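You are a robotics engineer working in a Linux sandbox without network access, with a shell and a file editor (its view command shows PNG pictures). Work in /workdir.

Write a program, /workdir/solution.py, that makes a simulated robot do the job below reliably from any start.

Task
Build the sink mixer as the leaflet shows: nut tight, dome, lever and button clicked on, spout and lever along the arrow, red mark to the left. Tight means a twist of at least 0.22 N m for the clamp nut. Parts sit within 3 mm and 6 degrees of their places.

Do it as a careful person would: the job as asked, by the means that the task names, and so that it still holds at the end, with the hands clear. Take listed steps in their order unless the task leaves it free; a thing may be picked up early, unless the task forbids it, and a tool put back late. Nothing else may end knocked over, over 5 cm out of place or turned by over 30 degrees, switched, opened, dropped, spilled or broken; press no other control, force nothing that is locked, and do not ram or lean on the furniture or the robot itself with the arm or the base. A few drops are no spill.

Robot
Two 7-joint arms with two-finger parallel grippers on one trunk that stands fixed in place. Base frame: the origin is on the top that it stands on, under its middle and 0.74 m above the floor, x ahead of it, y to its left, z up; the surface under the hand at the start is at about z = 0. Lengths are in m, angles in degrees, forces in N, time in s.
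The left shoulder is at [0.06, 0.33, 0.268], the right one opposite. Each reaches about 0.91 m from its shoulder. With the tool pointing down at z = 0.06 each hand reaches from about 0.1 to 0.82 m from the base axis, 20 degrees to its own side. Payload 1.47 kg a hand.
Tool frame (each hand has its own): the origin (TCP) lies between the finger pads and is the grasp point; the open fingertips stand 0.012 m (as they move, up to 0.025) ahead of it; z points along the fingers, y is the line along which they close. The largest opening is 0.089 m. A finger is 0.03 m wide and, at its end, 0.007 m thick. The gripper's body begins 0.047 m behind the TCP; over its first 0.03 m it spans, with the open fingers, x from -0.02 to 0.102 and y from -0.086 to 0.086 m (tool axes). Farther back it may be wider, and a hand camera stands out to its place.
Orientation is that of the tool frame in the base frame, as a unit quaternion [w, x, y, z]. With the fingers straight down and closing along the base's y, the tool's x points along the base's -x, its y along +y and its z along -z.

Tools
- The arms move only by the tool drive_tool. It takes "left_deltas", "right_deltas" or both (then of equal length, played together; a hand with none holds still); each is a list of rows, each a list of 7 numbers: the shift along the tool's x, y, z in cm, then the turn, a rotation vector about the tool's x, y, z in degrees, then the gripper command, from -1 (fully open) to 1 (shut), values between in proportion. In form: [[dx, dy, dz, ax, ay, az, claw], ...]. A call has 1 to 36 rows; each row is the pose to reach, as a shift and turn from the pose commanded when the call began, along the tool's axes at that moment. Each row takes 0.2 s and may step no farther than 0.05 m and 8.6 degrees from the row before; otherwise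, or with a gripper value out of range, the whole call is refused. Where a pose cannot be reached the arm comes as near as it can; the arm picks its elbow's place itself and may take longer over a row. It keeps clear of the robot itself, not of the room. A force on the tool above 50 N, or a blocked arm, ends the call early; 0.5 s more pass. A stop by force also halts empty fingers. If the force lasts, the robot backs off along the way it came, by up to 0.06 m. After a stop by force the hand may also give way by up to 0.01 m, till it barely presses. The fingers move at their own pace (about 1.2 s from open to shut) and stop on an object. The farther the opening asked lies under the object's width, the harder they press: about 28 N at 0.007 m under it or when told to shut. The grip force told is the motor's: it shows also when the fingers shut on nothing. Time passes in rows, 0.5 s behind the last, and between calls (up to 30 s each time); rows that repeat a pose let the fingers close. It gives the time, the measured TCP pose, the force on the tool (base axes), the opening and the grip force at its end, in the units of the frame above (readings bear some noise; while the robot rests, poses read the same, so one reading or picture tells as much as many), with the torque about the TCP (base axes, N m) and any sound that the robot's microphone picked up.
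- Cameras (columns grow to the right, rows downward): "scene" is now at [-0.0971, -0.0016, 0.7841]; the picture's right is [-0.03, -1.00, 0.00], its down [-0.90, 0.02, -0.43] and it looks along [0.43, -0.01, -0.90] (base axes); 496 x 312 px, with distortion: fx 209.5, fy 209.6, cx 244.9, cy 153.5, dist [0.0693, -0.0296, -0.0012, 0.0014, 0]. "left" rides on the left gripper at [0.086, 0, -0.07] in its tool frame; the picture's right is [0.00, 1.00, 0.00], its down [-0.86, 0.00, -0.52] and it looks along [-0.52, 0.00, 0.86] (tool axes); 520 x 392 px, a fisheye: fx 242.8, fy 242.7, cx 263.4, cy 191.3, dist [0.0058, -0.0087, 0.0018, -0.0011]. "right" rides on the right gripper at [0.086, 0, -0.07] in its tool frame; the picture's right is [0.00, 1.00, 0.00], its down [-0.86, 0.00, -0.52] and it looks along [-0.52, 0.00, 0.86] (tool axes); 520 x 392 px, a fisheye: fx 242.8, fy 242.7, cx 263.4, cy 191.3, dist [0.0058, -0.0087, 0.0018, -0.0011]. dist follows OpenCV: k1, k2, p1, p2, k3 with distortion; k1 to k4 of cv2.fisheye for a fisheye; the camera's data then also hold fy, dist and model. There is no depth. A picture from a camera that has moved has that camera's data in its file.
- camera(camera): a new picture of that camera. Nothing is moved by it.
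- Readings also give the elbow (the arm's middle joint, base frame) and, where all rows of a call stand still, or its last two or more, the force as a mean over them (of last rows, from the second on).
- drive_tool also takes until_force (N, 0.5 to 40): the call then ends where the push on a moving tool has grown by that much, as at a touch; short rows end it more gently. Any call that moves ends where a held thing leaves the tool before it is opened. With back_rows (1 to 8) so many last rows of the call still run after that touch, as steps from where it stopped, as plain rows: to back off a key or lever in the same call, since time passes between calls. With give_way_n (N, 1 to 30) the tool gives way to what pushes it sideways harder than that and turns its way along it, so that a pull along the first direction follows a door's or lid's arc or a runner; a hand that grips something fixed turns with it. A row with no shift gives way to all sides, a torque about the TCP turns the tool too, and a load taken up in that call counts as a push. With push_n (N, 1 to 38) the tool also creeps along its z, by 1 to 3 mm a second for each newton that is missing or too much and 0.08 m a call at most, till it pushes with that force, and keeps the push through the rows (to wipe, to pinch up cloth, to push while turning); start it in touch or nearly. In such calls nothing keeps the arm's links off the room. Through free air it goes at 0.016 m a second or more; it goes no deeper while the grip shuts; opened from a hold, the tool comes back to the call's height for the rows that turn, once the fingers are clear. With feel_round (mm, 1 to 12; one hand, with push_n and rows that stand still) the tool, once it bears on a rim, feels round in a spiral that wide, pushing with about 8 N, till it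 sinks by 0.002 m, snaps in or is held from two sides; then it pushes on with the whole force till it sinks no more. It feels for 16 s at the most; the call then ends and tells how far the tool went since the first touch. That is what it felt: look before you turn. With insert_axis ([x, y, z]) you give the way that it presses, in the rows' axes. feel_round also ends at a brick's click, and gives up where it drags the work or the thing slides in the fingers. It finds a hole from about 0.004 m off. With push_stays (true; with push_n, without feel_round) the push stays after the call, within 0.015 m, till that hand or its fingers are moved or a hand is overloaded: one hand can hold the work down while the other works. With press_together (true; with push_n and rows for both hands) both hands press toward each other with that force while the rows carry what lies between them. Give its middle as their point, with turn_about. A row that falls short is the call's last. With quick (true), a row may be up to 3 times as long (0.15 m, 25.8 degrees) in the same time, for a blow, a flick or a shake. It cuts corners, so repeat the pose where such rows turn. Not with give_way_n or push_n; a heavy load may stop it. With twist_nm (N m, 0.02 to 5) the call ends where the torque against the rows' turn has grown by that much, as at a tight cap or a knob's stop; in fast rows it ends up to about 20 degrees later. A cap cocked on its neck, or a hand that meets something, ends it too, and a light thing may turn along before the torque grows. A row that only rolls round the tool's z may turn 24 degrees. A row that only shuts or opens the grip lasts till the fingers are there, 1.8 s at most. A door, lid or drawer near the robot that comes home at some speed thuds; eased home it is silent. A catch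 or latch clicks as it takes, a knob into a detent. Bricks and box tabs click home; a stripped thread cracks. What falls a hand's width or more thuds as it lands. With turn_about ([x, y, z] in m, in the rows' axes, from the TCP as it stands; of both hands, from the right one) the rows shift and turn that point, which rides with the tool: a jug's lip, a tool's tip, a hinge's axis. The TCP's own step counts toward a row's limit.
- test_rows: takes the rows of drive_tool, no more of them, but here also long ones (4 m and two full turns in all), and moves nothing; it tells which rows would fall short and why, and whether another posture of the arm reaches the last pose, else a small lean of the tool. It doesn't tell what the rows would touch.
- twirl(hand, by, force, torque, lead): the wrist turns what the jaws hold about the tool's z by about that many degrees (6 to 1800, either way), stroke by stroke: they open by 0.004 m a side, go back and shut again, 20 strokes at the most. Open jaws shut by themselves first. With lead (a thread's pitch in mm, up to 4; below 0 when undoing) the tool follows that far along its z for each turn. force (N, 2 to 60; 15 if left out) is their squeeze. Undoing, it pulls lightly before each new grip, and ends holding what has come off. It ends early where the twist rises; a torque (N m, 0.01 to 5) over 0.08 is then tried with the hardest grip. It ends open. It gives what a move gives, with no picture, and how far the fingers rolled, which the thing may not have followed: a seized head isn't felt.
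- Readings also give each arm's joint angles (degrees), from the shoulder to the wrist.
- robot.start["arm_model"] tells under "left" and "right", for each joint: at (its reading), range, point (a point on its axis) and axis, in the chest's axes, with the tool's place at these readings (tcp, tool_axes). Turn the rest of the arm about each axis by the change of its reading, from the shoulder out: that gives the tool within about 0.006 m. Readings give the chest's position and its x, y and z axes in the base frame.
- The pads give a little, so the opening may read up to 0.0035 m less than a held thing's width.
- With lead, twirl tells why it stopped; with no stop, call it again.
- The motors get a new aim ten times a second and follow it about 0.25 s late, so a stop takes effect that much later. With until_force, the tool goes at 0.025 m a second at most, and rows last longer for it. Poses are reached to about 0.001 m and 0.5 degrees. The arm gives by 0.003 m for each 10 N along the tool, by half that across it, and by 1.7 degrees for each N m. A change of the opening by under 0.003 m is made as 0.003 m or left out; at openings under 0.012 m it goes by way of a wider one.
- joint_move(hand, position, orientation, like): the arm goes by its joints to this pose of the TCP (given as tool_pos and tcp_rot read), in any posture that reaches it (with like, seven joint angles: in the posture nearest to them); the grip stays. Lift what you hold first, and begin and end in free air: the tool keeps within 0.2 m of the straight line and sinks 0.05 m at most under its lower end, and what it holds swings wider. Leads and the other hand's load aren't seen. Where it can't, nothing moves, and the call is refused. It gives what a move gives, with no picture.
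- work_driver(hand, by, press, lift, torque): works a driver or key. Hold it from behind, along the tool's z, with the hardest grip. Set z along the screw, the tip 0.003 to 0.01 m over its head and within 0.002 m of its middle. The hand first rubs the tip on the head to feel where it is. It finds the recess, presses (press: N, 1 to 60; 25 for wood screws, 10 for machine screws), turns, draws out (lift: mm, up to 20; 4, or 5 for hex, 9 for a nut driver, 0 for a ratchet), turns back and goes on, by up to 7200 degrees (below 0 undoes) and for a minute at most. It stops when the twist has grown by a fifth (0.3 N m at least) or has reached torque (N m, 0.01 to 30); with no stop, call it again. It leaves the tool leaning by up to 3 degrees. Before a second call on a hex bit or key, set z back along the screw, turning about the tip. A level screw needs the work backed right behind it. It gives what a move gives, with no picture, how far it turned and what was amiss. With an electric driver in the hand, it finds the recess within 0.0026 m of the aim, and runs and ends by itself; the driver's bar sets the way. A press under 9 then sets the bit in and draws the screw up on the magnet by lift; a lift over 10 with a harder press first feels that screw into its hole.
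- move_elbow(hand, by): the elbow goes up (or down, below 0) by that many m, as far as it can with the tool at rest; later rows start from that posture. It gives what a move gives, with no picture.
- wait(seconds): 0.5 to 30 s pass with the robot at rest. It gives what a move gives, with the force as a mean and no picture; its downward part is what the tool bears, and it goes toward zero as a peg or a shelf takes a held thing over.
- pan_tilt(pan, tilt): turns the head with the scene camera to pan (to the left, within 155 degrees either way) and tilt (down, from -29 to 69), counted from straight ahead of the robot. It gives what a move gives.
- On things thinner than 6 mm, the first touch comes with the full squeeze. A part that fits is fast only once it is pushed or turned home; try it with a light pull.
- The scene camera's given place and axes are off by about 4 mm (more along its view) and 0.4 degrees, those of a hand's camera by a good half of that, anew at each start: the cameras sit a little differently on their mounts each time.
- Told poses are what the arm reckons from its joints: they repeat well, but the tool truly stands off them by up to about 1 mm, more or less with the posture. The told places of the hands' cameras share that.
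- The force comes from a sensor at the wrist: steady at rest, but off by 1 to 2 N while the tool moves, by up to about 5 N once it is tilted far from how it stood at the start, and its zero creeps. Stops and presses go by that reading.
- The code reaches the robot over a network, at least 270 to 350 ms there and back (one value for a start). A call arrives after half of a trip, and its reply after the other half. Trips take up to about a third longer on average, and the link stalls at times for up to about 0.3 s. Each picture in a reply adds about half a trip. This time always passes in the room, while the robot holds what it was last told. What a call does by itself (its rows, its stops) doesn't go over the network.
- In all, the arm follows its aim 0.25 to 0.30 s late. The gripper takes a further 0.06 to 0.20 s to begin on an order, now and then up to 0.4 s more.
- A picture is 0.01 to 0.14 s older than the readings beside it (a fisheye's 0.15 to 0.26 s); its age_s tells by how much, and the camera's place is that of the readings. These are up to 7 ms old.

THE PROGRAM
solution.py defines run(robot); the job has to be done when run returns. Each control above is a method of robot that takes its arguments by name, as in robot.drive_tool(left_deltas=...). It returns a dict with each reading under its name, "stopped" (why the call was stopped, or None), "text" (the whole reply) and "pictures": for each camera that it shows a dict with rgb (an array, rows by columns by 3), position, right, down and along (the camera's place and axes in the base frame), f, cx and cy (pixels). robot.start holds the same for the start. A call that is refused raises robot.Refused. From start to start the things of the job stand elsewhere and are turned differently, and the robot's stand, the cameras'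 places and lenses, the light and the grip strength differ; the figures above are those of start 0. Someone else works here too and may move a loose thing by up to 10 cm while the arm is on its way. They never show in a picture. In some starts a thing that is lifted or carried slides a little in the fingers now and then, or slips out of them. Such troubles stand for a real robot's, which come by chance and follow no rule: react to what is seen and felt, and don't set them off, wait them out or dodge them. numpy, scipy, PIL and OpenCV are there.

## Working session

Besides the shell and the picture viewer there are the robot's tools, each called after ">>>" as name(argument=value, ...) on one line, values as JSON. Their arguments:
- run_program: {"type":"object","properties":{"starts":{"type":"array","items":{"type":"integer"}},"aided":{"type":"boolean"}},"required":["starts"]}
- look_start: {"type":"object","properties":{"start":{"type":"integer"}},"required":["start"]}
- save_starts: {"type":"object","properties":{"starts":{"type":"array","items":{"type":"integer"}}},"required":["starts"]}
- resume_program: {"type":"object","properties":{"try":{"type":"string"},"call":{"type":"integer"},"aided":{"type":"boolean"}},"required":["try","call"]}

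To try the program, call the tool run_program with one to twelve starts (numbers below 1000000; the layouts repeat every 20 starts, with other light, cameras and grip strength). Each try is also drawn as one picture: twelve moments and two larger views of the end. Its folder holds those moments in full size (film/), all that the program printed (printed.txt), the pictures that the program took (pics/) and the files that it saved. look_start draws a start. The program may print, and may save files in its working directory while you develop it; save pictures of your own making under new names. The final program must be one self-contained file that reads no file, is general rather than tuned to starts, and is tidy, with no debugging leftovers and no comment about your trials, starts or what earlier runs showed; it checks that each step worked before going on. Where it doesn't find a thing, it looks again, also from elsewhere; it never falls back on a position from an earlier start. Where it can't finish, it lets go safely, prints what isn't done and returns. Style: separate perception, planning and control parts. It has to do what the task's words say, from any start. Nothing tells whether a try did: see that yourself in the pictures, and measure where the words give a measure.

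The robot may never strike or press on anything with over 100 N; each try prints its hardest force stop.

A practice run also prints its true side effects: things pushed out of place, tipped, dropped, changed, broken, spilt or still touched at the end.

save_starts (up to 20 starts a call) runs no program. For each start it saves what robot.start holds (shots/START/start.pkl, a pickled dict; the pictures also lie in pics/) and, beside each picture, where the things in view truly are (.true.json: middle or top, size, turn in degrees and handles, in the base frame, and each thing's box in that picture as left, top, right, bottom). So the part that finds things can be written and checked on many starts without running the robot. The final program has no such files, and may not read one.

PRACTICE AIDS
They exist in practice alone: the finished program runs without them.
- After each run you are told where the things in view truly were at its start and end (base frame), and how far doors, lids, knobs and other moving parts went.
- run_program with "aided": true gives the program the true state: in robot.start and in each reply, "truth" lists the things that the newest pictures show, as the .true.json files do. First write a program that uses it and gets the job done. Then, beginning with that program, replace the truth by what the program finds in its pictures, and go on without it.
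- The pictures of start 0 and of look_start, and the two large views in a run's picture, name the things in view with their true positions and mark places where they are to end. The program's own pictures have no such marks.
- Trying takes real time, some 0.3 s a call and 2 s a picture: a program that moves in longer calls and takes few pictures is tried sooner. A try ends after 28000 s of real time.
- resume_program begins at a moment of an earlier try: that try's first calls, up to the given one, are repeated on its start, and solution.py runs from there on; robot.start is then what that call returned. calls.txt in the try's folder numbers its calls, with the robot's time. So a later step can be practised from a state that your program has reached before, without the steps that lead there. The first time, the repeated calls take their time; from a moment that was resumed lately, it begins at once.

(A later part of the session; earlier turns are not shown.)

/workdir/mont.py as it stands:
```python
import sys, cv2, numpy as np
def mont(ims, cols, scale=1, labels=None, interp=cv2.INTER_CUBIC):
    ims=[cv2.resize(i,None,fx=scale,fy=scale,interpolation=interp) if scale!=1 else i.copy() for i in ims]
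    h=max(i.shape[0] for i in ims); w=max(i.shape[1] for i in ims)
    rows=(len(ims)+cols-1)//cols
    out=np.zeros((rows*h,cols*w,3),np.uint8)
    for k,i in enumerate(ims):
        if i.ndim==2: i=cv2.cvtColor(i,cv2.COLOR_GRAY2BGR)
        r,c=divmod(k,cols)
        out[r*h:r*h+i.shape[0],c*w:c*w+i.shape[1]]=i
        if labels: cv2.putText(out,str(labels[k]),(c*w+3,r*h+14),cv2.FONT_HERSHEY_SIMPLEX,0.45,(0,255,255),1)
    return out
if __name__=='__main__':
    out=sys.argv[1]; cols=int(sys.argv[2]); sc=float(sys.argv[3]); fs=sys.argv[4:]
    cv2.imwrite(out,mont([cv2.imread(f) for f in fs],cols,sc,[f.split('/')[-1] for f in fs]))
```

View /workdir/v/m.png

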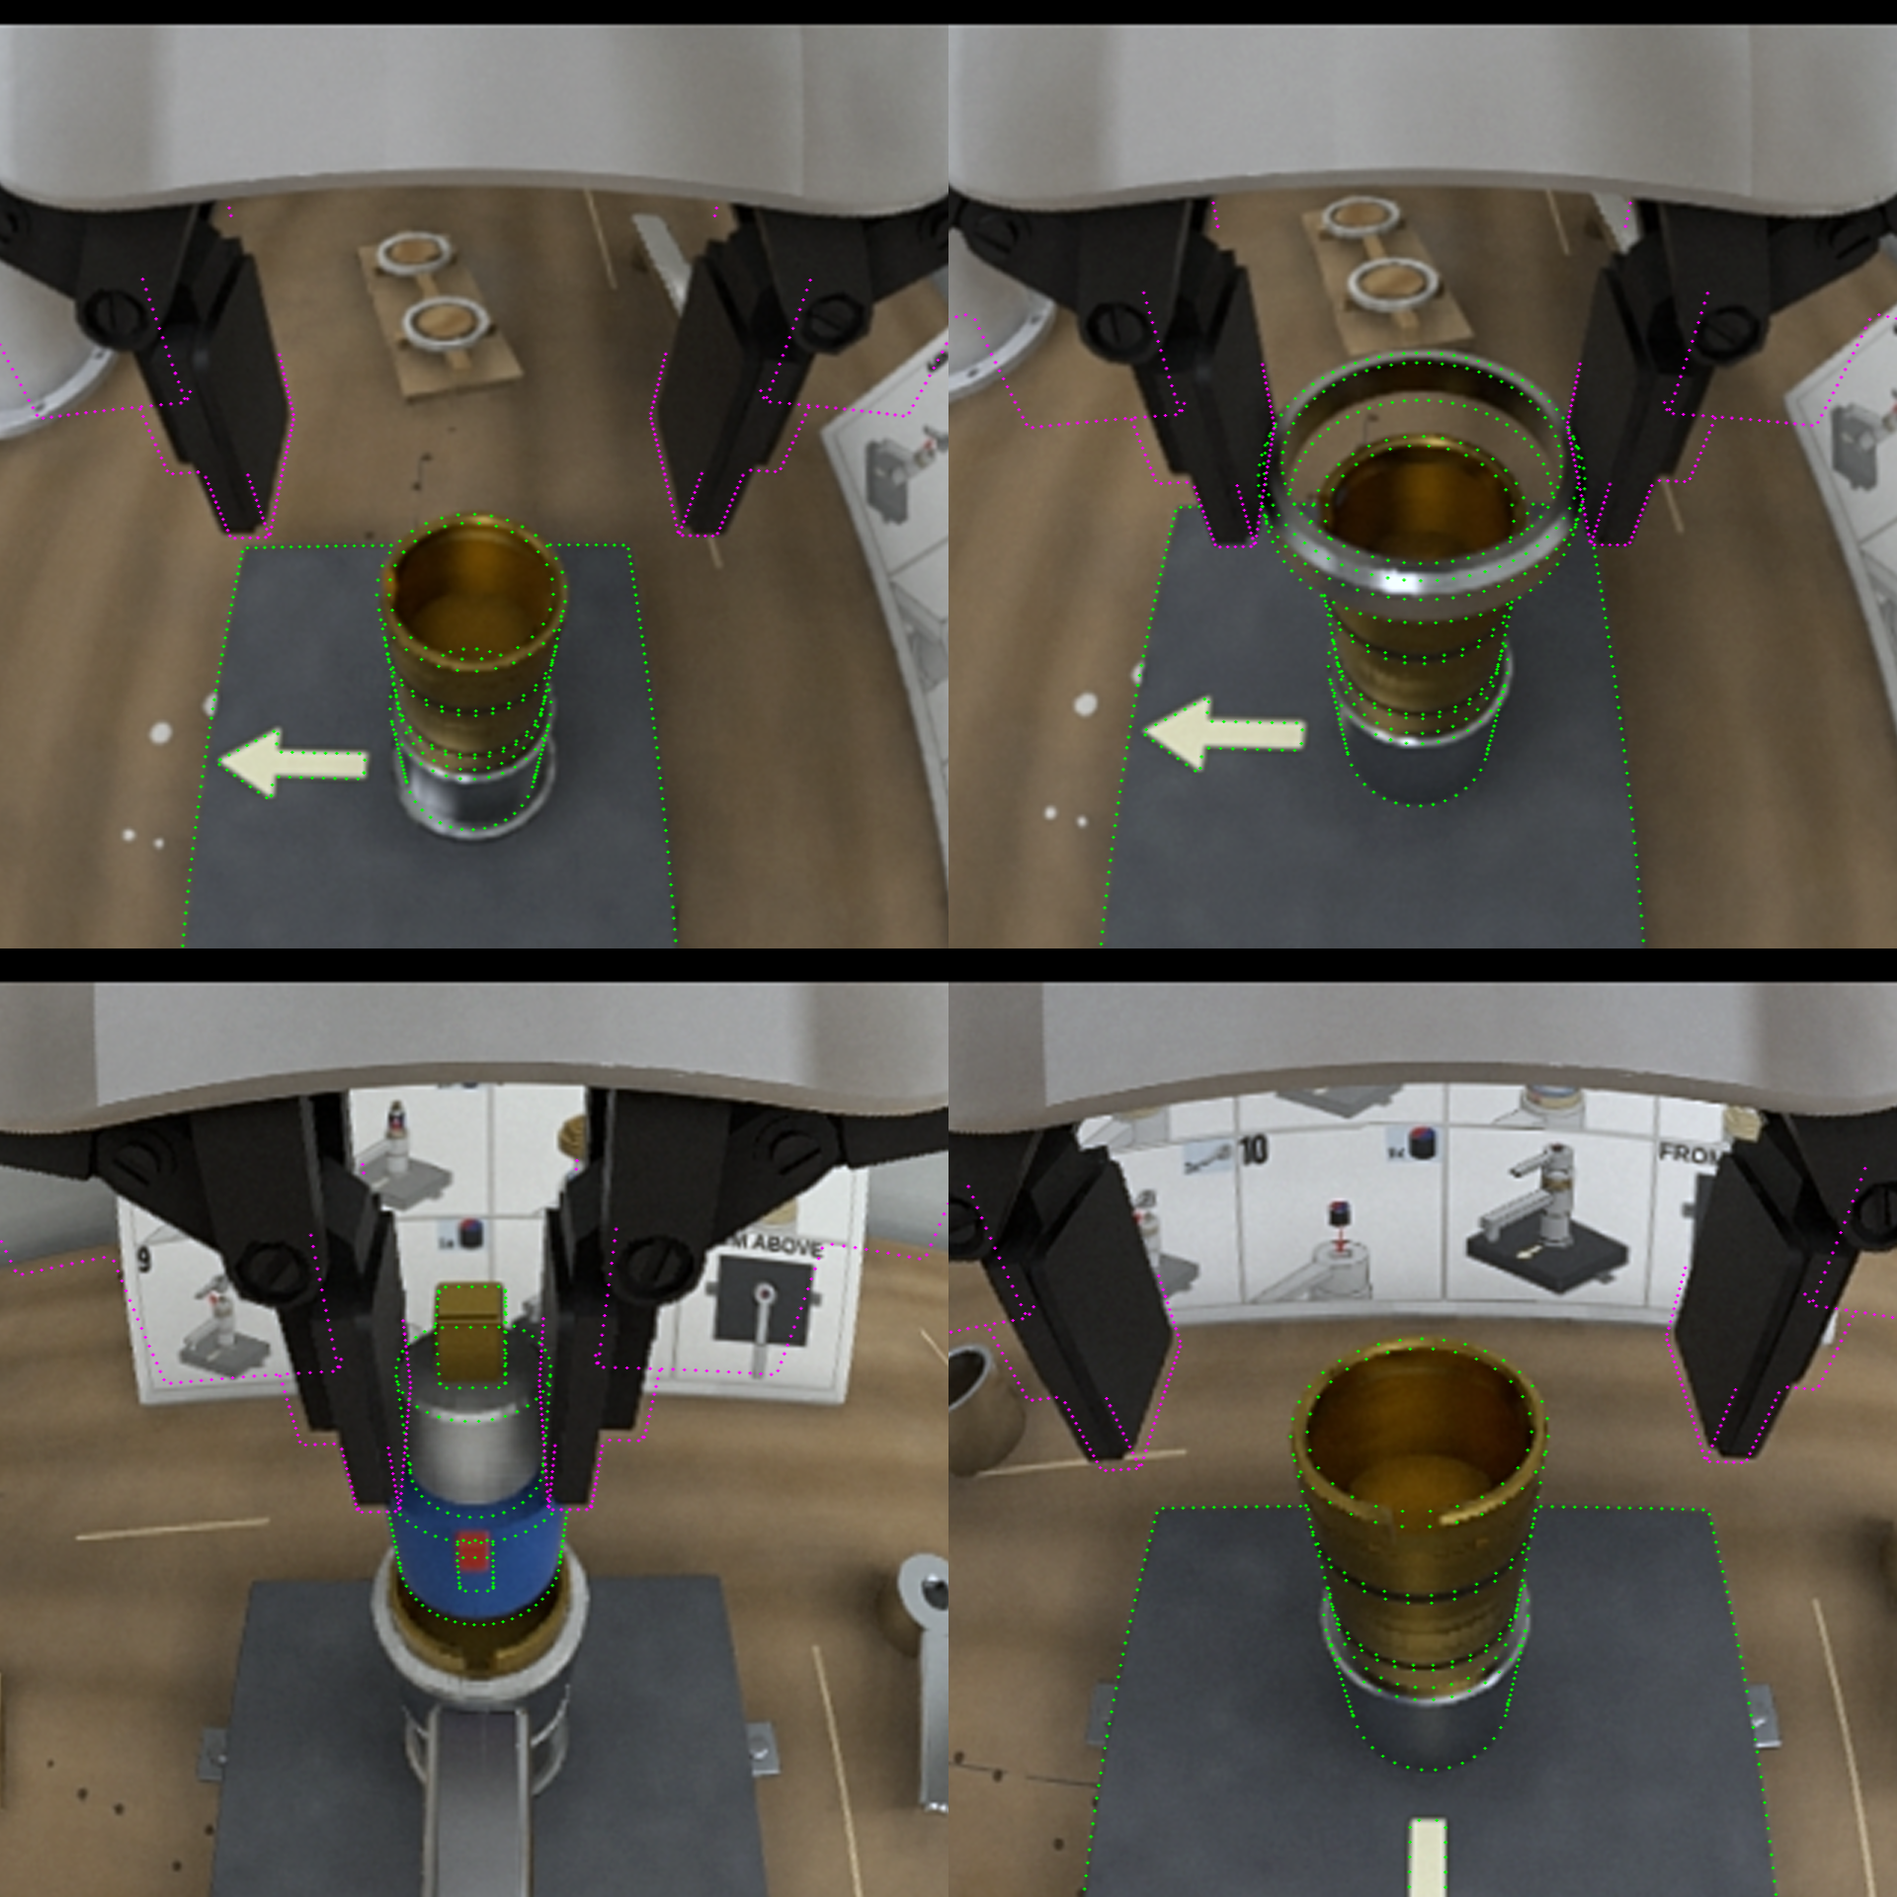

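```bash
cd /workdir && ls && wc -l src/*.py && cat build.py && cat src/a_head.py src/b_geometry.py
```

```text
D0.npy
__pycache__
build.py
bundle.py
bundle2.py
cam.py
core.py
dv.py
edge.py
exp.py
ik.py
kin.py
kin0.py
meas.py
mont.py
old
pics
runs
sh.py
shf.py
shots
solution.py
src
start0
v
xlib.py
   27 src/a_head.py
  300 src/b_geometry.py
   91 src/c_perception.py
  418 total
import glob,sys
src=''.join(open(f).read() for f in sorted(glob.glob('/workdir/src/*.py')))
open('/workdir/core.py','w').write(src.rstrip()+'\n')
"""Builds the sink mixer of the leaflet with two arms and their hand cameras.

Geometry     poses, simple solids, and the models of the parts and of the hand
Perception   finds and measures those models in the hand cameras' pictures
Planning     arm postures, grasps and paths
Control      moves that are checked by force, sound and sight
The job      the leaflet's steps, one after the other

Poses are 4 x 4 matrices in the base frame. Lengths are in metres, angles in degrees;
only the models are written in millimetres.
"""
from dataclasses import dataclass, field, replace
from functools import cached_property

import cv2
import numpy as np
from scipy.optimize import least_squares
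from scipy.spatial.transform import Rotation

MM = 0.001
HANDS = ("left", "right")


class Trouble(Exception):
    """A step did not go as it should."""


# ======================================================================================
# Geometry
# ======================================================================================

def spin(axis, degrees):
    """The rotation matrix about a named axis; for an array of angles, a stack of them."""
    angle = np.radians(np.asarray(degrees, float))
    i, j = {"x": (1, 2), "y": (2, 0), "z": (0, 1)}[axis]
    matrix = np.zeros(angle.shape + (3, 3))
    matrix[..., 3 - i - j, 3 - i - j] = 1
    matrix[..., i, i] = matrix[..., j, j] = np.cos(angle)
    matrix[..., j, i], matrix[..., i, j] = np.sin(angle), -np.sin(angle)
    return matrix


def make_pose(position=(0, 0, 0), axes=np.eye(3)):
    pose = np.eye(4)
    pose[:3, :3], pose[:3, 3] = axes, position
    return pose


def nudge(change):
    """The pose for a shift in millimetres followed by a rotation vector in degrees."""
    change = np.asarray(change, float)
    return make_pose(change[:3] * MM, cv2.Rodrigues(np.radians(change[3:]))[0])


def offset(pose, other):
    """The change, as nudge takes it, that leads from one pose to the other."""
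    step = invert(pose) @ other
    return np.r_[step[:3, 3] / MM, Rotation.from_matrix(step[:3, :3]).as_rotvec(degrees=True)]


def invert(pose):
    return make_pose(-pose[:3, :3].T @ pose[:3, 3], pose[:3, :3].T)


def apply(pose, points):
    return points @ pose[:3, :3].T + pose[:3, 3]


def shifted(pose, shift):
    return make_pose(shift) @ pose


def raised(pose, height):
    return shifted(pose, (0, 0, height))


def turned(pose, degrees):
    """The pose turned about the vertical through its origin."""
    return make_pose(pose[:3, 3], spin("z", degrees) @ pose[:3, :3])


def heading(vector):
    return float(np.degrees(np.arctan2(vector[1], vector[0])))


def tilt(pose):
    return float(np.degrees(np.arccos(np.clip(pose[2, 2], -1, 1))))


def wrap(degrees):
    return (np.asarray(degrees) + 180) % 360 - 180


def norm(vectors):
    return np.linalg.norm(vectors, axis=-1)


def ramp(value, low, high):
    return np.clip((value - low) / (high - low), 0, 1)


def spread(low, high, step):
    """Evenly spaced values between two ends, about a step apart."""
    count = max(1, round((high - low) / step))
    return low + (np.arange(count) + 0.5) * (high - low) / count


def line(start, end, step):
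    """Rows of a point and the line's direction."""
    length = norm(end - start)
    way = (end - start) / length
    return np.array([[*(start + way * s), *way] for s in spread(0, length, step)])


def circle(radius, height, step):
    """Rows of a point and the circle's direction there."""
    angle = spread(0, 2 * np.pi, min(step / radius, 0.4))
    cos, sin, zero = np.cos(angle), np.sin(angle), 0 * angle
    return np.c_[radius * cos, radius * sin, zero + height, -sin, cos, zero]


def passage(normals, limits, starts, ways):
    """Between which fractions of their ways rays run behind all the given planes."""
    speed = ways @ normals.T + 1e-12
    reach = (limits - starts @ normals.T) / speed
    return np.where(speed < 0, reach, 0).max(1).clip(0), np.where(speed > 0, reach, 1).min(1).clip(None, 1)


class Prism:
    """An upright prism over a convex outline whose corners run anticlockwise."""

    def __init__(self, paint, corners, bottom, top):
        self.paint, self.bottom, self.top = paint, bottom * MM, top * MM
        self.corners = np.array(corners, float) * MM
        sides = np.roll(self.corners, -1, 0) - self.corners
        outward = np.c_[sides[:, 1], -sides[:, 0]] / norm(sides)[:, None]
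        self.normals = np.r_[np.c_[outward, 0 * outward[:, 0]], [[0, 0, 1], [0, 0, -1]]]
        self.limits = np.r_[(outward * self.corners).sum(1), self.top, -self.bottom]

    def distance(self, points):
        return (points @ self.normals.T - self.limits).max(1)

    def blocks(self, starts, ways):
        enter, leave = passage(self.normals, self.limits - 0.2 * MM, starts, ways)
        return enter < leave

    def edges(self, eye, step):
        low, high = (np.c_[self.corners, np.full(len(self.corners), z)] for z in (self.bottom, self.top))
        pairs = list(zip(high, np.roll(high, -1, 0)))
        if self.top - self.bottom > MM:
            pairs += [*zip(low, np.roll(low, -1, 0)), *zip(low, high)]
        return np.concatenate([line(a, b, step) for a, b in pairs])

    def skin(self, step):
        """Rows of a point on the surface and the outward direction there."""
        (x0, y0), (x1, y1) = self.corners.min(0), self.corners.max(0)
        cap = np.array([[x, y, self.top] for x in spread(x0, x1, step) for y in spread(y0, y1, step)])
        cap = cap[self.distance(cap) < 1e-6]
        faces = [(cap, (0, 0, 1)), (cap - (0, 0, self.top - self.bottom), (0, 0, -1))]
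        for a, b, normal in zip(self.corners, np.roll(self.corners, -1, 0), self.normals):
            faces += [(line(np.r_[a, z], np.r_[b, z], step)[:, :3], normal)
                      for z in spread(self.bottom, self.top, step)]
        return np.concatenate([np.c_[points, np.tile(normal, (len(points), 1))] for points, normal in faces])


def box(paint, x0, x1, y0, y1, bottom, top):
    return Prism(paint, [(x0, y0), (x1, y0), (x1, y1), (x0, y1)], bottom, top)


def fan(paint, radius, angles, bottom, top):
    angles = np.radians(angles)
    return Prism(paint, radius * np.c_[np.cos(angles), np.sin(angles)], bottom, top)


class Tube:
    """An upright tube; with an inner radius of zero, a rod."""

    def __init__(self, paint, inner, outer, bottom, top, x=0, y=0):
        self.paint, self.centre = paint, np.array([x, y, 0]) * MM
        self.inner, self.outer, self.bottom, self.top = inner * MM, outer * MM, bottom * MM, top * MM

    def distance(self, points):
        radius, z = norm((points - self.centre)[:, :2]), points[:, 2]
        bore = self.inner - radius if self.inner else radius - self.outer
        return np.max([radius - self.outer, bore, z - self.top, self.bottom - z], 0)

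    def blocks(self, starts, ways):
        slab = np.array([[0, 0, 1.0], [0, 0, -1.0]]), np.array([self.top, -self.bottom]) - 0.2 * MM
        enter, leave = passage(*slab, starts, ways)
        start, way = (starts - self.centre)[:, :2], ways[:, :2]
        nearest = np.clip(-(start * way).sum(1) / ((way * way).sum(1) + 1e-12), enter, leave)
        near, first, last = (norm(start + way * t[:, None]) for t in (nearest, enter, leave))
        return (enter < leave) & (near < self.outer - 0.2 * MM) & (np.maximum(first, last) > self.inner + 0.2 * MM)

    def edges(self, eye, step):
        rows = [circle(r, z, step) for r in (self.inner, self.outer) if r for z in (self.bottom, self.top)]
        towards = (eye - self.centre)[:2]
        if self.top - self.bottom > 4 * MM and norm(towards) > self.outer:
            half = np.degrees(np.arccos(self.outer / norm(towards)))
            for angle in heading(towards) + np.array([half, -half]):
                foot = spin("z", angle)[:, 0] * self.outer
                rows.append(line(foot + (0, 0, self.bottom), foot + (0, 0, self.top), step))
        return np.concatenate(rows) + np.r_[self.centre, 0, 0, 0]

    def skin(self, step):
        rows = []
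        for r in spread(self.inner, self.outer, step):
            for z, up in ((self.top, 1), (self.bottom, -1)):
                rows.append(circle(r, z, step) * (1, 1, 1, 0, 0, 0) + (0, 0, 0, 0, 0, up))
        for z in spread(self.bottom, self.top, step):
            points = circle(self.outer, z, step)[:, :3]
            rows.append(np.c_[points, points * (1, 1, 0) / self.outer])
        return np.concatenate(rows) + np.r_[self.centre, 0, 0, 0]


@dataclass(eq=False)
class Model:
    """A rigid thing made of solids; step is the spacing of the samples taken on it."""
    name: str
    solids: list
    step: float = 2.5 * MM
    round: bool = False

    def distance(self, points):
        return np.min([solid.distance(points) for solid in self.solids], 0)

    def edges(self, eye):
        """Creases and outlines, without the seams between solids of one paint."""
        rows = []
        for solid in self.solids:
            edges = solid.edges(eye, self.step)
            for other in self.solids:
                if other is not solid and other.paint == solid.paint:
                    edges = edges[other.distance(edges[:, :3]) > 0.1 * MM]
            rows.append(edges)
        return np.concatenate(rows)

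    @cached_property
    def skin(self):
        """Surface points, their outward directions and their paints."""
        rows = [solid.skin(1.5 * self.step) for solid in self.solids]
        paints = np.concatenate([[solid.paint] * len(r) for solid, r in zip(self.solids, rows)])
        rows = np.concatenate(rows)
        outside = self.distance(rows[:, :3] + 0.1 * MM * rows[:, 3:]) > 0
        return rows[outside, :3], rows[outside, 3:], paints[outside]

    @cached_property
    def points(self):
        return np.r_[self.skin[0], self.edges(np.zeros(3))[:, :3]]


@dataclass(eq=False)
class Thing:
    """A model at a pose."""
    model: Model
    pose: np.ndarray

    @property
    def position(self):
        return self.pose[:3, 3]

    @property
    def points(self):
        return apply(self.pose, self.model.points)

    def distance(self, points):
        return self.model.distance(apply(invert(self.pose), points))

    def hides(self, points, eye):
        back = invert(self.pose)
        starts = apply(back, points)
        ways = apply(back, eye) - starts
        return np.any([solid.blocks(starts, ways) for solid in self.model.solids], 0)


# Each model stands on its z = 0 and has the arrow's direction, once built in, as its x.
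BODY = Model("body", [
    box("plate", -69.5, 100, -100, 100, 0, 30),
    box("cream", 38.3, 72.1, -4.9, 4.9, 30, 30.2),
    Prism("cream", [(72.1, -14.2), (95.4, 0), (72.1, 14.2)], 30, 30.2),
    Tube("chrome", 0, 23.5, 30, 85.5),
    Tube("brass", 18, 20.7, 85.5, 145.6),
    Tube("black", 20, 20.8, 95, 97.6),
    Tube("black", 20, 20.8, 123.3, 125.9)], step=4 * MM)
PLATE_TABS = Model("tabs", [box("chrome", 1, 29, y, y + 18, 0, 6) for y in (100, -118)])
BASE_RING = Model("base ring", [Tube("chrome", 24.3, 29, 0, 7), Tube("chrome", 24.3, 27.5, 7, 10)], round=True)
SLIP_RING = Model("slip ring", [Tube("white", 21.3, 25.2, 0, 5)], round=True)
SPOUT = Model("spout", [
    Tube("chrome", 21.3, 25.2, 0, 42),
    box("chrome", 22, 172, -12, 12, 22, 38),
    Tube("chrome", 0, 9.5, 0, 22, x=158)], step=3 * MM)
CARTRIDGE = Model("cartridge", [
    Tube("blue", 0, 17.5, 0, 30),
    Tube("white", 0, 12.2, 30, 54),
    box("brass", -5, 5, -5, 5, 54, 66),
    box("red", 17, 20.5, -3, 3, 19, 30)], step=2 * MM)
NUT = Model("nut", [
    Tube("brass", 21, 25, 0, 7),
    Tube("brass", 12.75, 25, 7, 13),
    Tube("brass", 12.75, 19.3, 13, 22)], round=True)
DOME = Model("dome", [
    Tube("chrome", 22, 25, 0, 11),
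    Tube("chrome", 12.8, 22, 11, 16.5)], round=True)
LEVER = Model("lever", [
    Tube("chrome", 0, 22, 0, 20),
    Tube("chrome", 8.6, 22, 20, 27),
    box("chrome", 20, 105, -8, 8, 18, 26)])
BUTTON = Model("button", [
    Tube("black", 0, 8, 0, 16),
    fan("red", 7.4, np.linspace(180, 360, 7), 16, 16.2),
    fan("blue", 7.4, np.linspace(0, 180, 7), 16, 16.2)], step=1.2 * MM)


def fingertip(opening):
    """How far the fingertips stand ahead of the TCP; they swing on parallel links."""
    return float(np.sqrt(0.055 ** 2 - (opening / 2 - 0.0089) ** 2) - 0.0298)


def finger_solids(opening):
    """Pads, their backs and their links, in the tool frame."""
    gap, tip = opening / 2 / MM, fingertip(opening) / MM
    sizes = [(15, gap, gap + 7, tip - 45, tip), (15, gap, gap + 13, tip - 45, tip - 17),
             (18, gap + 4, gap + 28, -60, tip - 34), (18, gap + 4, gap + 42, -60, tip - 55)]
    return [box("black", -x, x, *sorted((side * y0, side * y1)), z0, z1)
            for x, y0, y1, z0, z1 in sizes for side in (1, -1)]
```

```bash
cd /workdir && cat src/c_perception.py && cat dv.py && cat ik.py && cat kin.py
```

```text
# ======================================================================================
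# Perception
# ======================================================================================

HOUSING_ROW = 332       # below this row a hand camera sees only its own gripper's white housing
LENS_RADIUS = 245       # pixels of the fisheye's image circle that are used


def camera_pose(picture):
    axes = np.column_stack([picture["right"], picture["down"], picture["along"]])
    return make_pose(picture["position"], Rotation.from_matrix(axes).as_matrix())


@dataclass(eq=False)
class Camera:
    """How a hand camera sits: as told in the tool frame, and its measured departure from that."""
    mount: np.ndarray
    error: np.ndarray = field(default_factory=lambda: np.zeros(6))


def paint_maps(colour):
    """For each paint, how much each pixel of a white-balanced picture looks like it."""
    red, green, blue = np.moveaxis(np.log(colour + 0.03), -1, 0)
    cool, light = blue - red, colour.mean(-1)
    grey = ramp(cool, -0.30, -0.14) * ramp(cool, 0.5, 0.25)
    return {"chrome": grey * ramp(light, 0.2, 0.4), "white": grey * ramp(light, 0.4, 0.7),
            "plate": grey * ramp(light, 0.8, 0.6), "cream": ramp(light, 0.6, 0.9),
            "black": ramp(light, 0.35, 0.2), "brass": ramp(green - blue, 0.4, 0.65),
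            "blue": ramp(cool, 0.2, 0.6), "red": ramp(red - green, 0.3, 0.6)}


def lookup(image, pixels):
    flat = pixels.reshape(-1, pixels.shape[-2], 2).astype(np.float32)
    return cv2.remap(image, flat, None, cv2.INTER_LINEAR).reshape(pixels.shape[:-1] + image.shape[2:])


def gradients(colour):
    smooth = cv2.GaussianBlur(np.sqrt(colour), (0, 0), 0.6)
    return [cv2.Sobel(smooth, cv2.CV_32F, *order, scale=1 / 8) for order in ((1, 0), (0, 1))]


class View:
    """One picture of a hand camera, with the fingers that stand in it."""

    def __init__(self, picture, camera, opening):
        self.camera, self.told = camera, camera_pose(picture)
        self.tool = self.told @ invert(camera.mount)
        self.fingers = Thing(Model("fingers", finger_solids(opening), step=8 * MM), self.tool)
        self.focal = np.array([picture["f"], picture["fy"]])
        self.centre = np.array([picture["cx"], picture["cy"]])
        self.distortion = np.r_[1, picture["dist"]][::-1]
        rgb = np.asarray(picture["rgb"], np.float32)
        white = np.median(rgb[HOUSING_ROW + 20:, 220:300], (0, 1))
        self.colour = rgb / (white * np.sqrt(170 / white.mean())).astype(np.float32)
        self.gradients = gradients(self.colour)

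    @property
    def pose(self):
        return self.told @ nudge(self.camera.error)

    def project(self, points):
        seen = apply(invert(self.pose), points)
        radius = norm(seen[..., :2]) + 1e-12
        angle = np.arctan2(radius, seen[..., 2])
        scale = angle * np.polyval(self.distortion, angle ** 2) / radius
        return self.centre + self.focal * seen[..., :2] * scale[..., None]

    def frames(self, pixels):
        return (norm(pixels - self.centre) < LENS_RADIUS) & (pixels[..., 1] > 4) & (pixels[..., 1] < HOUSING_ROW)

    def sees(self, points, things):
        hidden = [thing.hides(points, self.pose[:3, 3]) for thing in (self.fingers, *things)]
        return self.frames(self.project(points)) & ~np.any(hidden, 0)

    def edges(self, thing, others):
        """The thing's visible edge samples, in its own frame."""
        edges = thing.model.edges(apply(invert(thing.pose), self.pose[:3, 3]))
        return edges[self.sees(apply(thing.pose, edges[:, :3]), (thing, *others))]

    def trace(self, pose, edges):
        """Where edge samples fall in the picture, and the direction across them there."""
        pixels = self.project(apply(pose, edges[:, :3]))
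        along = self.project(apply(pose, edges[:, :3] + 0.1 * MM * edges[:, 3:])) - pixels
        return pixels, along[..., ::-1] * (-1, 1) / norm(along)[..., None]

    def contrast(self, pixels, across):
        """How fast the colour changes at the pixels in the given directions."""
        dx, dy = (lookup(image, pixels) for image in self.gradients)
        return norm(dx * across[..., :1] + dy * across[..., 1:])


"dev helpers"
import json,glob,os,pickle
from core import *
from mont import mont
np.set_printoptions(precision=2,suppress=True,linewidth=170)
MOUNT=make_pose([0.086,0,-0.07],Rotation.from_matrix(np.array([[0,1,0],[-0.8557,0,-0.5175],[-0.5175,0,0.8557]]).T).as_matrix())
def loadpic(f):
    if f.endswith('.pkl'): return pickle.load(open(f,'rb'))
    c=json.load(open(f[:-4]+'.json')); c['rgb']=cv2.imread(f)[:,:,::-1].copy(); return c
def canvas(v,centre=None,half=90,scale=4,g=1.0):
    im=np.clip(v.colour[...,::-1]*170*g,0,255).astype(np.uint8)
    if centre is None: o=np.zeros(2); size=(im.shape[1]*scale,im.shape[0]*scale)
    else: o=v.project(np.array(centre,float))-half; size=(2*half*scale,)*2
    A=np.array([[scale,0,-o[0]*scale],[0,scale,-o[1]*scale]],float)
    return cv2.warpAffine(im,A,tuple(int(s) for s in size),flags=cv2.INTER_CUBIC),lambda p:(p-o)*scale
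def dots(im,P,col,r=1):
    for p in P:
        if np.all(np.abs(p)<1e4): cv2.circle(im,(int(p[0]*16),int(p[1]*16)),int(r*16),col,-1,cv2.LINE_AA,4)
def overlay(v,things,centre=None,half=90,scale=4,fingers=False,g=1.0,others=()):
    im,f=canvas(v,centre,half,scale,g)
    for t in things:
        e=v.edges(t,[o for o in list(things)+list(others) if o is not t])
        if len(e): dots(im,f(v.trace(t.pose,e)[0]),(0,255,0))
    if fingers:
        t=Thing(Model('f',v.fingers.model.solids,1.5*MM),v.tool); e=v.edges(t,[]); dots(im,f(v.trace(t.pose,e)[0]),(255,0,255))
    return im
def at(x,y,z=0,yaw=0): return make_pose((x,y,z),spin('z',yaw))
import numpy as np
from scipy.spatial.transform import Rotation
def rot(axis, degrees):
    a = np.radians(np.asarray(degrees, float)); c, s = np.cos(a), np.sin(a)
    i, j = {'x': (1, 2), 'y': (2, 0), 'z': (0, 1)}[axis]
    m = np.zeros(a.shape + (3, 3)); m[..., 3 - i - j, 3 - i - j] = 1
    m[..., i, i] = m[..., j, j] = c; m[..., j, i] = s; m[..., i, j] = -s
    return m
def wrap(d): return (np.asarray(d) + 180) % 360 - 180
U=np.array([0.0525,0,0.293]); F=np.array([-0.0775,0,0.3425]); H=np.array([-0.076,0,0.2468])
LIM=np.array([[-175,175],[-116,118],[-175,175],[-3,181],[-175,175],[-95,178],[-175,175]])
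def ik(h,p,R,step=5):
    s=1 if h=='right' else -1; S=np.array([0.06,-s*0.33,0.268])
    q7=np.tile(np.arange(-170,171,step),4).astype(float); n=len(q7)//4
    R6=R@rot('z',180-s*q7); sw=p-R6@H-S
    lu,lf=np.linalg.norm(U),np.linalg.norm(F)
    with np.errstate(invalid='ignore'):
        q4=np.degrees(np.arccos(((sw**2).sum(1)-lu**2-lf**2)/(2*lu*lf))+np.arctan2(U[0],U[2])-np.arctan2(F[0],F[2]))
        v=rot('y',-q4)@U+F; w=np.einsum('nji,nj->ni',R6,sw)
        a5=np.degrees(np.arcsin(-w[:,1]/v[:,0])); a5[2*n:]=180-a5[2*n:]
    q6=np.degrees(np.arctan2(v[:,0]*np.cos(np.radians(a5)),v[:,2])-np.arctan2(w[:,0],w[:,2]))
    R3=R6@rot('y',-q6)@rot('z',-a5)@rot('y',-q4)
    f=np.tile(np.repeat([1,-1],n),2)
    q2=f*np.degrees(np.arccos(np.clip(R3[:,2,2],-1,1)))
    a1=np.degrees(np.arctan2(f*R3[:,1,2],f*R3[:,0,2])); a3=np.degrees(np.arctan2(f*R3[:,2,1],-f*R3[:,2,0]))
    q=np.c_[wrap(s*a1),q2,wrap(s*a3),q4,wrap(s*a5),wrap(q6),q7]
    return q[np.all((q>LIM[:,0]+3)&(q<LIM[:,1]-3),1)]
if __name__=='__main__':
    from kin import *
    m=pickle.load(open('shots/0/start.pkl','rb'))['arm_model']
    np.set_printoptions(linewidth=150,suppress=True)
    for h,p in [('left',[0.189,0.269,0.022]),('right',[0.188,-0.357,0.03])]:
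        q=ik(h,np.array(p),down(90),15); pp,RR,P,A=Kin(m[h]).fk(q)
        print(np.abs(pp-p).max(),np.abs(RR-down(90)).max()); k=np.abs(q[:,2])<=90; print(np.c_[q.round(),P[:,3].round(2)][k])
def fk(h,q):
    q=np.atleast_2d(np.asarray(q,float)); s=1 if h=='right' else -1; S=np.array([0.06,-s*0.33,0.268])
    R3=rot('z',s*q[:,0])@rot('y',q[:,1])@rot('z',s*q[:,2]); E=S+R3@U
    R4=R3@rot('y',q[:,3]); W=E+R4@F
    R6=R4@rot('z',s*q[:,4])@rot('y',q[:,5])
    return W+R6@H, R6@rot('z',s*q[:,6]-180), E, W
import numpy as np
from xlib import *
# Left arm in its zero pose: shoulder, upper arm (0.0525, 0.293), forearm (-0.0775, 0.3425), wrist offset 0.076, tool length 0.247
class Kin:
    def __init__(s,model,chest=np.array([0,0,0.268])):
        s.axis=np.array(model['axis']); s.axis/=np.linalg.norm(s.axis,axis=1)[:,None]
        s.point=np.array(model['point'])+chest; s.at=np.array(model['at']); s.range=np.array(model['range'])
        s.tcp=np.array(model['tcp'])+chest; s.R0=np.array(model['tool_axes']).T
    def fk(s,q):
        q=np.atleast_2d(q); n=len(q); R=np.tile(np.eye(3),(n,1,1)); t=np.zeros((n,3)); P=[];A=[]
        for j in range(7):
            P.append(R@s.point[j]+t); A.append(R@s.axis[j])
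            Rj=Rot.from_rotvec(np.radians(q[:,j]-s.at[j])[:,None]*s.axis[j]).as_matrix()
            t=t+np.einsum('nij,nj->ni',R,s.point[j]-Rj@s.point[j]); R=R@Rj
        return R@s.tcp+t,R@s.R0,np.stack(P,1),np.stack(A,1)
    def ik(s,p,R,seeds,it=40):
        q=np.array(seeds,float)
        for _ in range(it):
            pp,RR,P,A=s.fk(q)
            e=np.c_[p-pp,0.2*Rot.from_matrix(R@RR.transpose(0,2,1)).as_rotvec()]
            J=np.concatenate([np.cross(A,pp[:,None]-P),0.2*A],2).transpose(0,2,1)
            dq=np.einsum('nij,ni->nj',J,np.linalg.solve(J@J.transpose(0,2,1)+1e-4*np.eye(6),e[...,None])[...,0])
            dq*=np.minimum(1,0.5/(np.abs(dq).max(1,keepdims=True)+1e-9))
            q=(q+np.degrees(dq)); q[:,[0,2,4,6]]=(q[:,[0,2,4,6]]+180)%360-180
            q=np.clip(q,s.range[:,0]+1,s.range[:,1]-1)
        return q[np.linalg.norm(e,axis=1)<1e-3]
    def best(s,p,R,ref=(30,-10,0,120,0,70,0)):
        rng=np.random.default_rng(0)
        seeds=np.array(ref)+rng.normal(size=(60,7))*[40,10,30,10,10,10,100]
        q=s.ik(np.array(p),R,seeds)
        if not len(q): return None
        c=np.abs(q[:,2])*0.5+np.abs(q[:,4])+3*np.maximum(np.abs(q[:,6])-150,0)+np.maximum(np.abs(q[:,0]-30)-80,0)
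        return q[np.argmin(c)]
def go(x,h,p,R):
    k=Kin(x.r.start['arm_model'][h]) if not hasattr(x,'model') else Kin(x.model[h])
    q=k.best(p,R); t0=x.last['clock']
    r=x.jm(h,p,R,like=[float(v) for v in q]); print('go',h,np.round(q),r[h+'_joint angles'],round(r['clock']-t0,1),r['stopped'])
    return r
```

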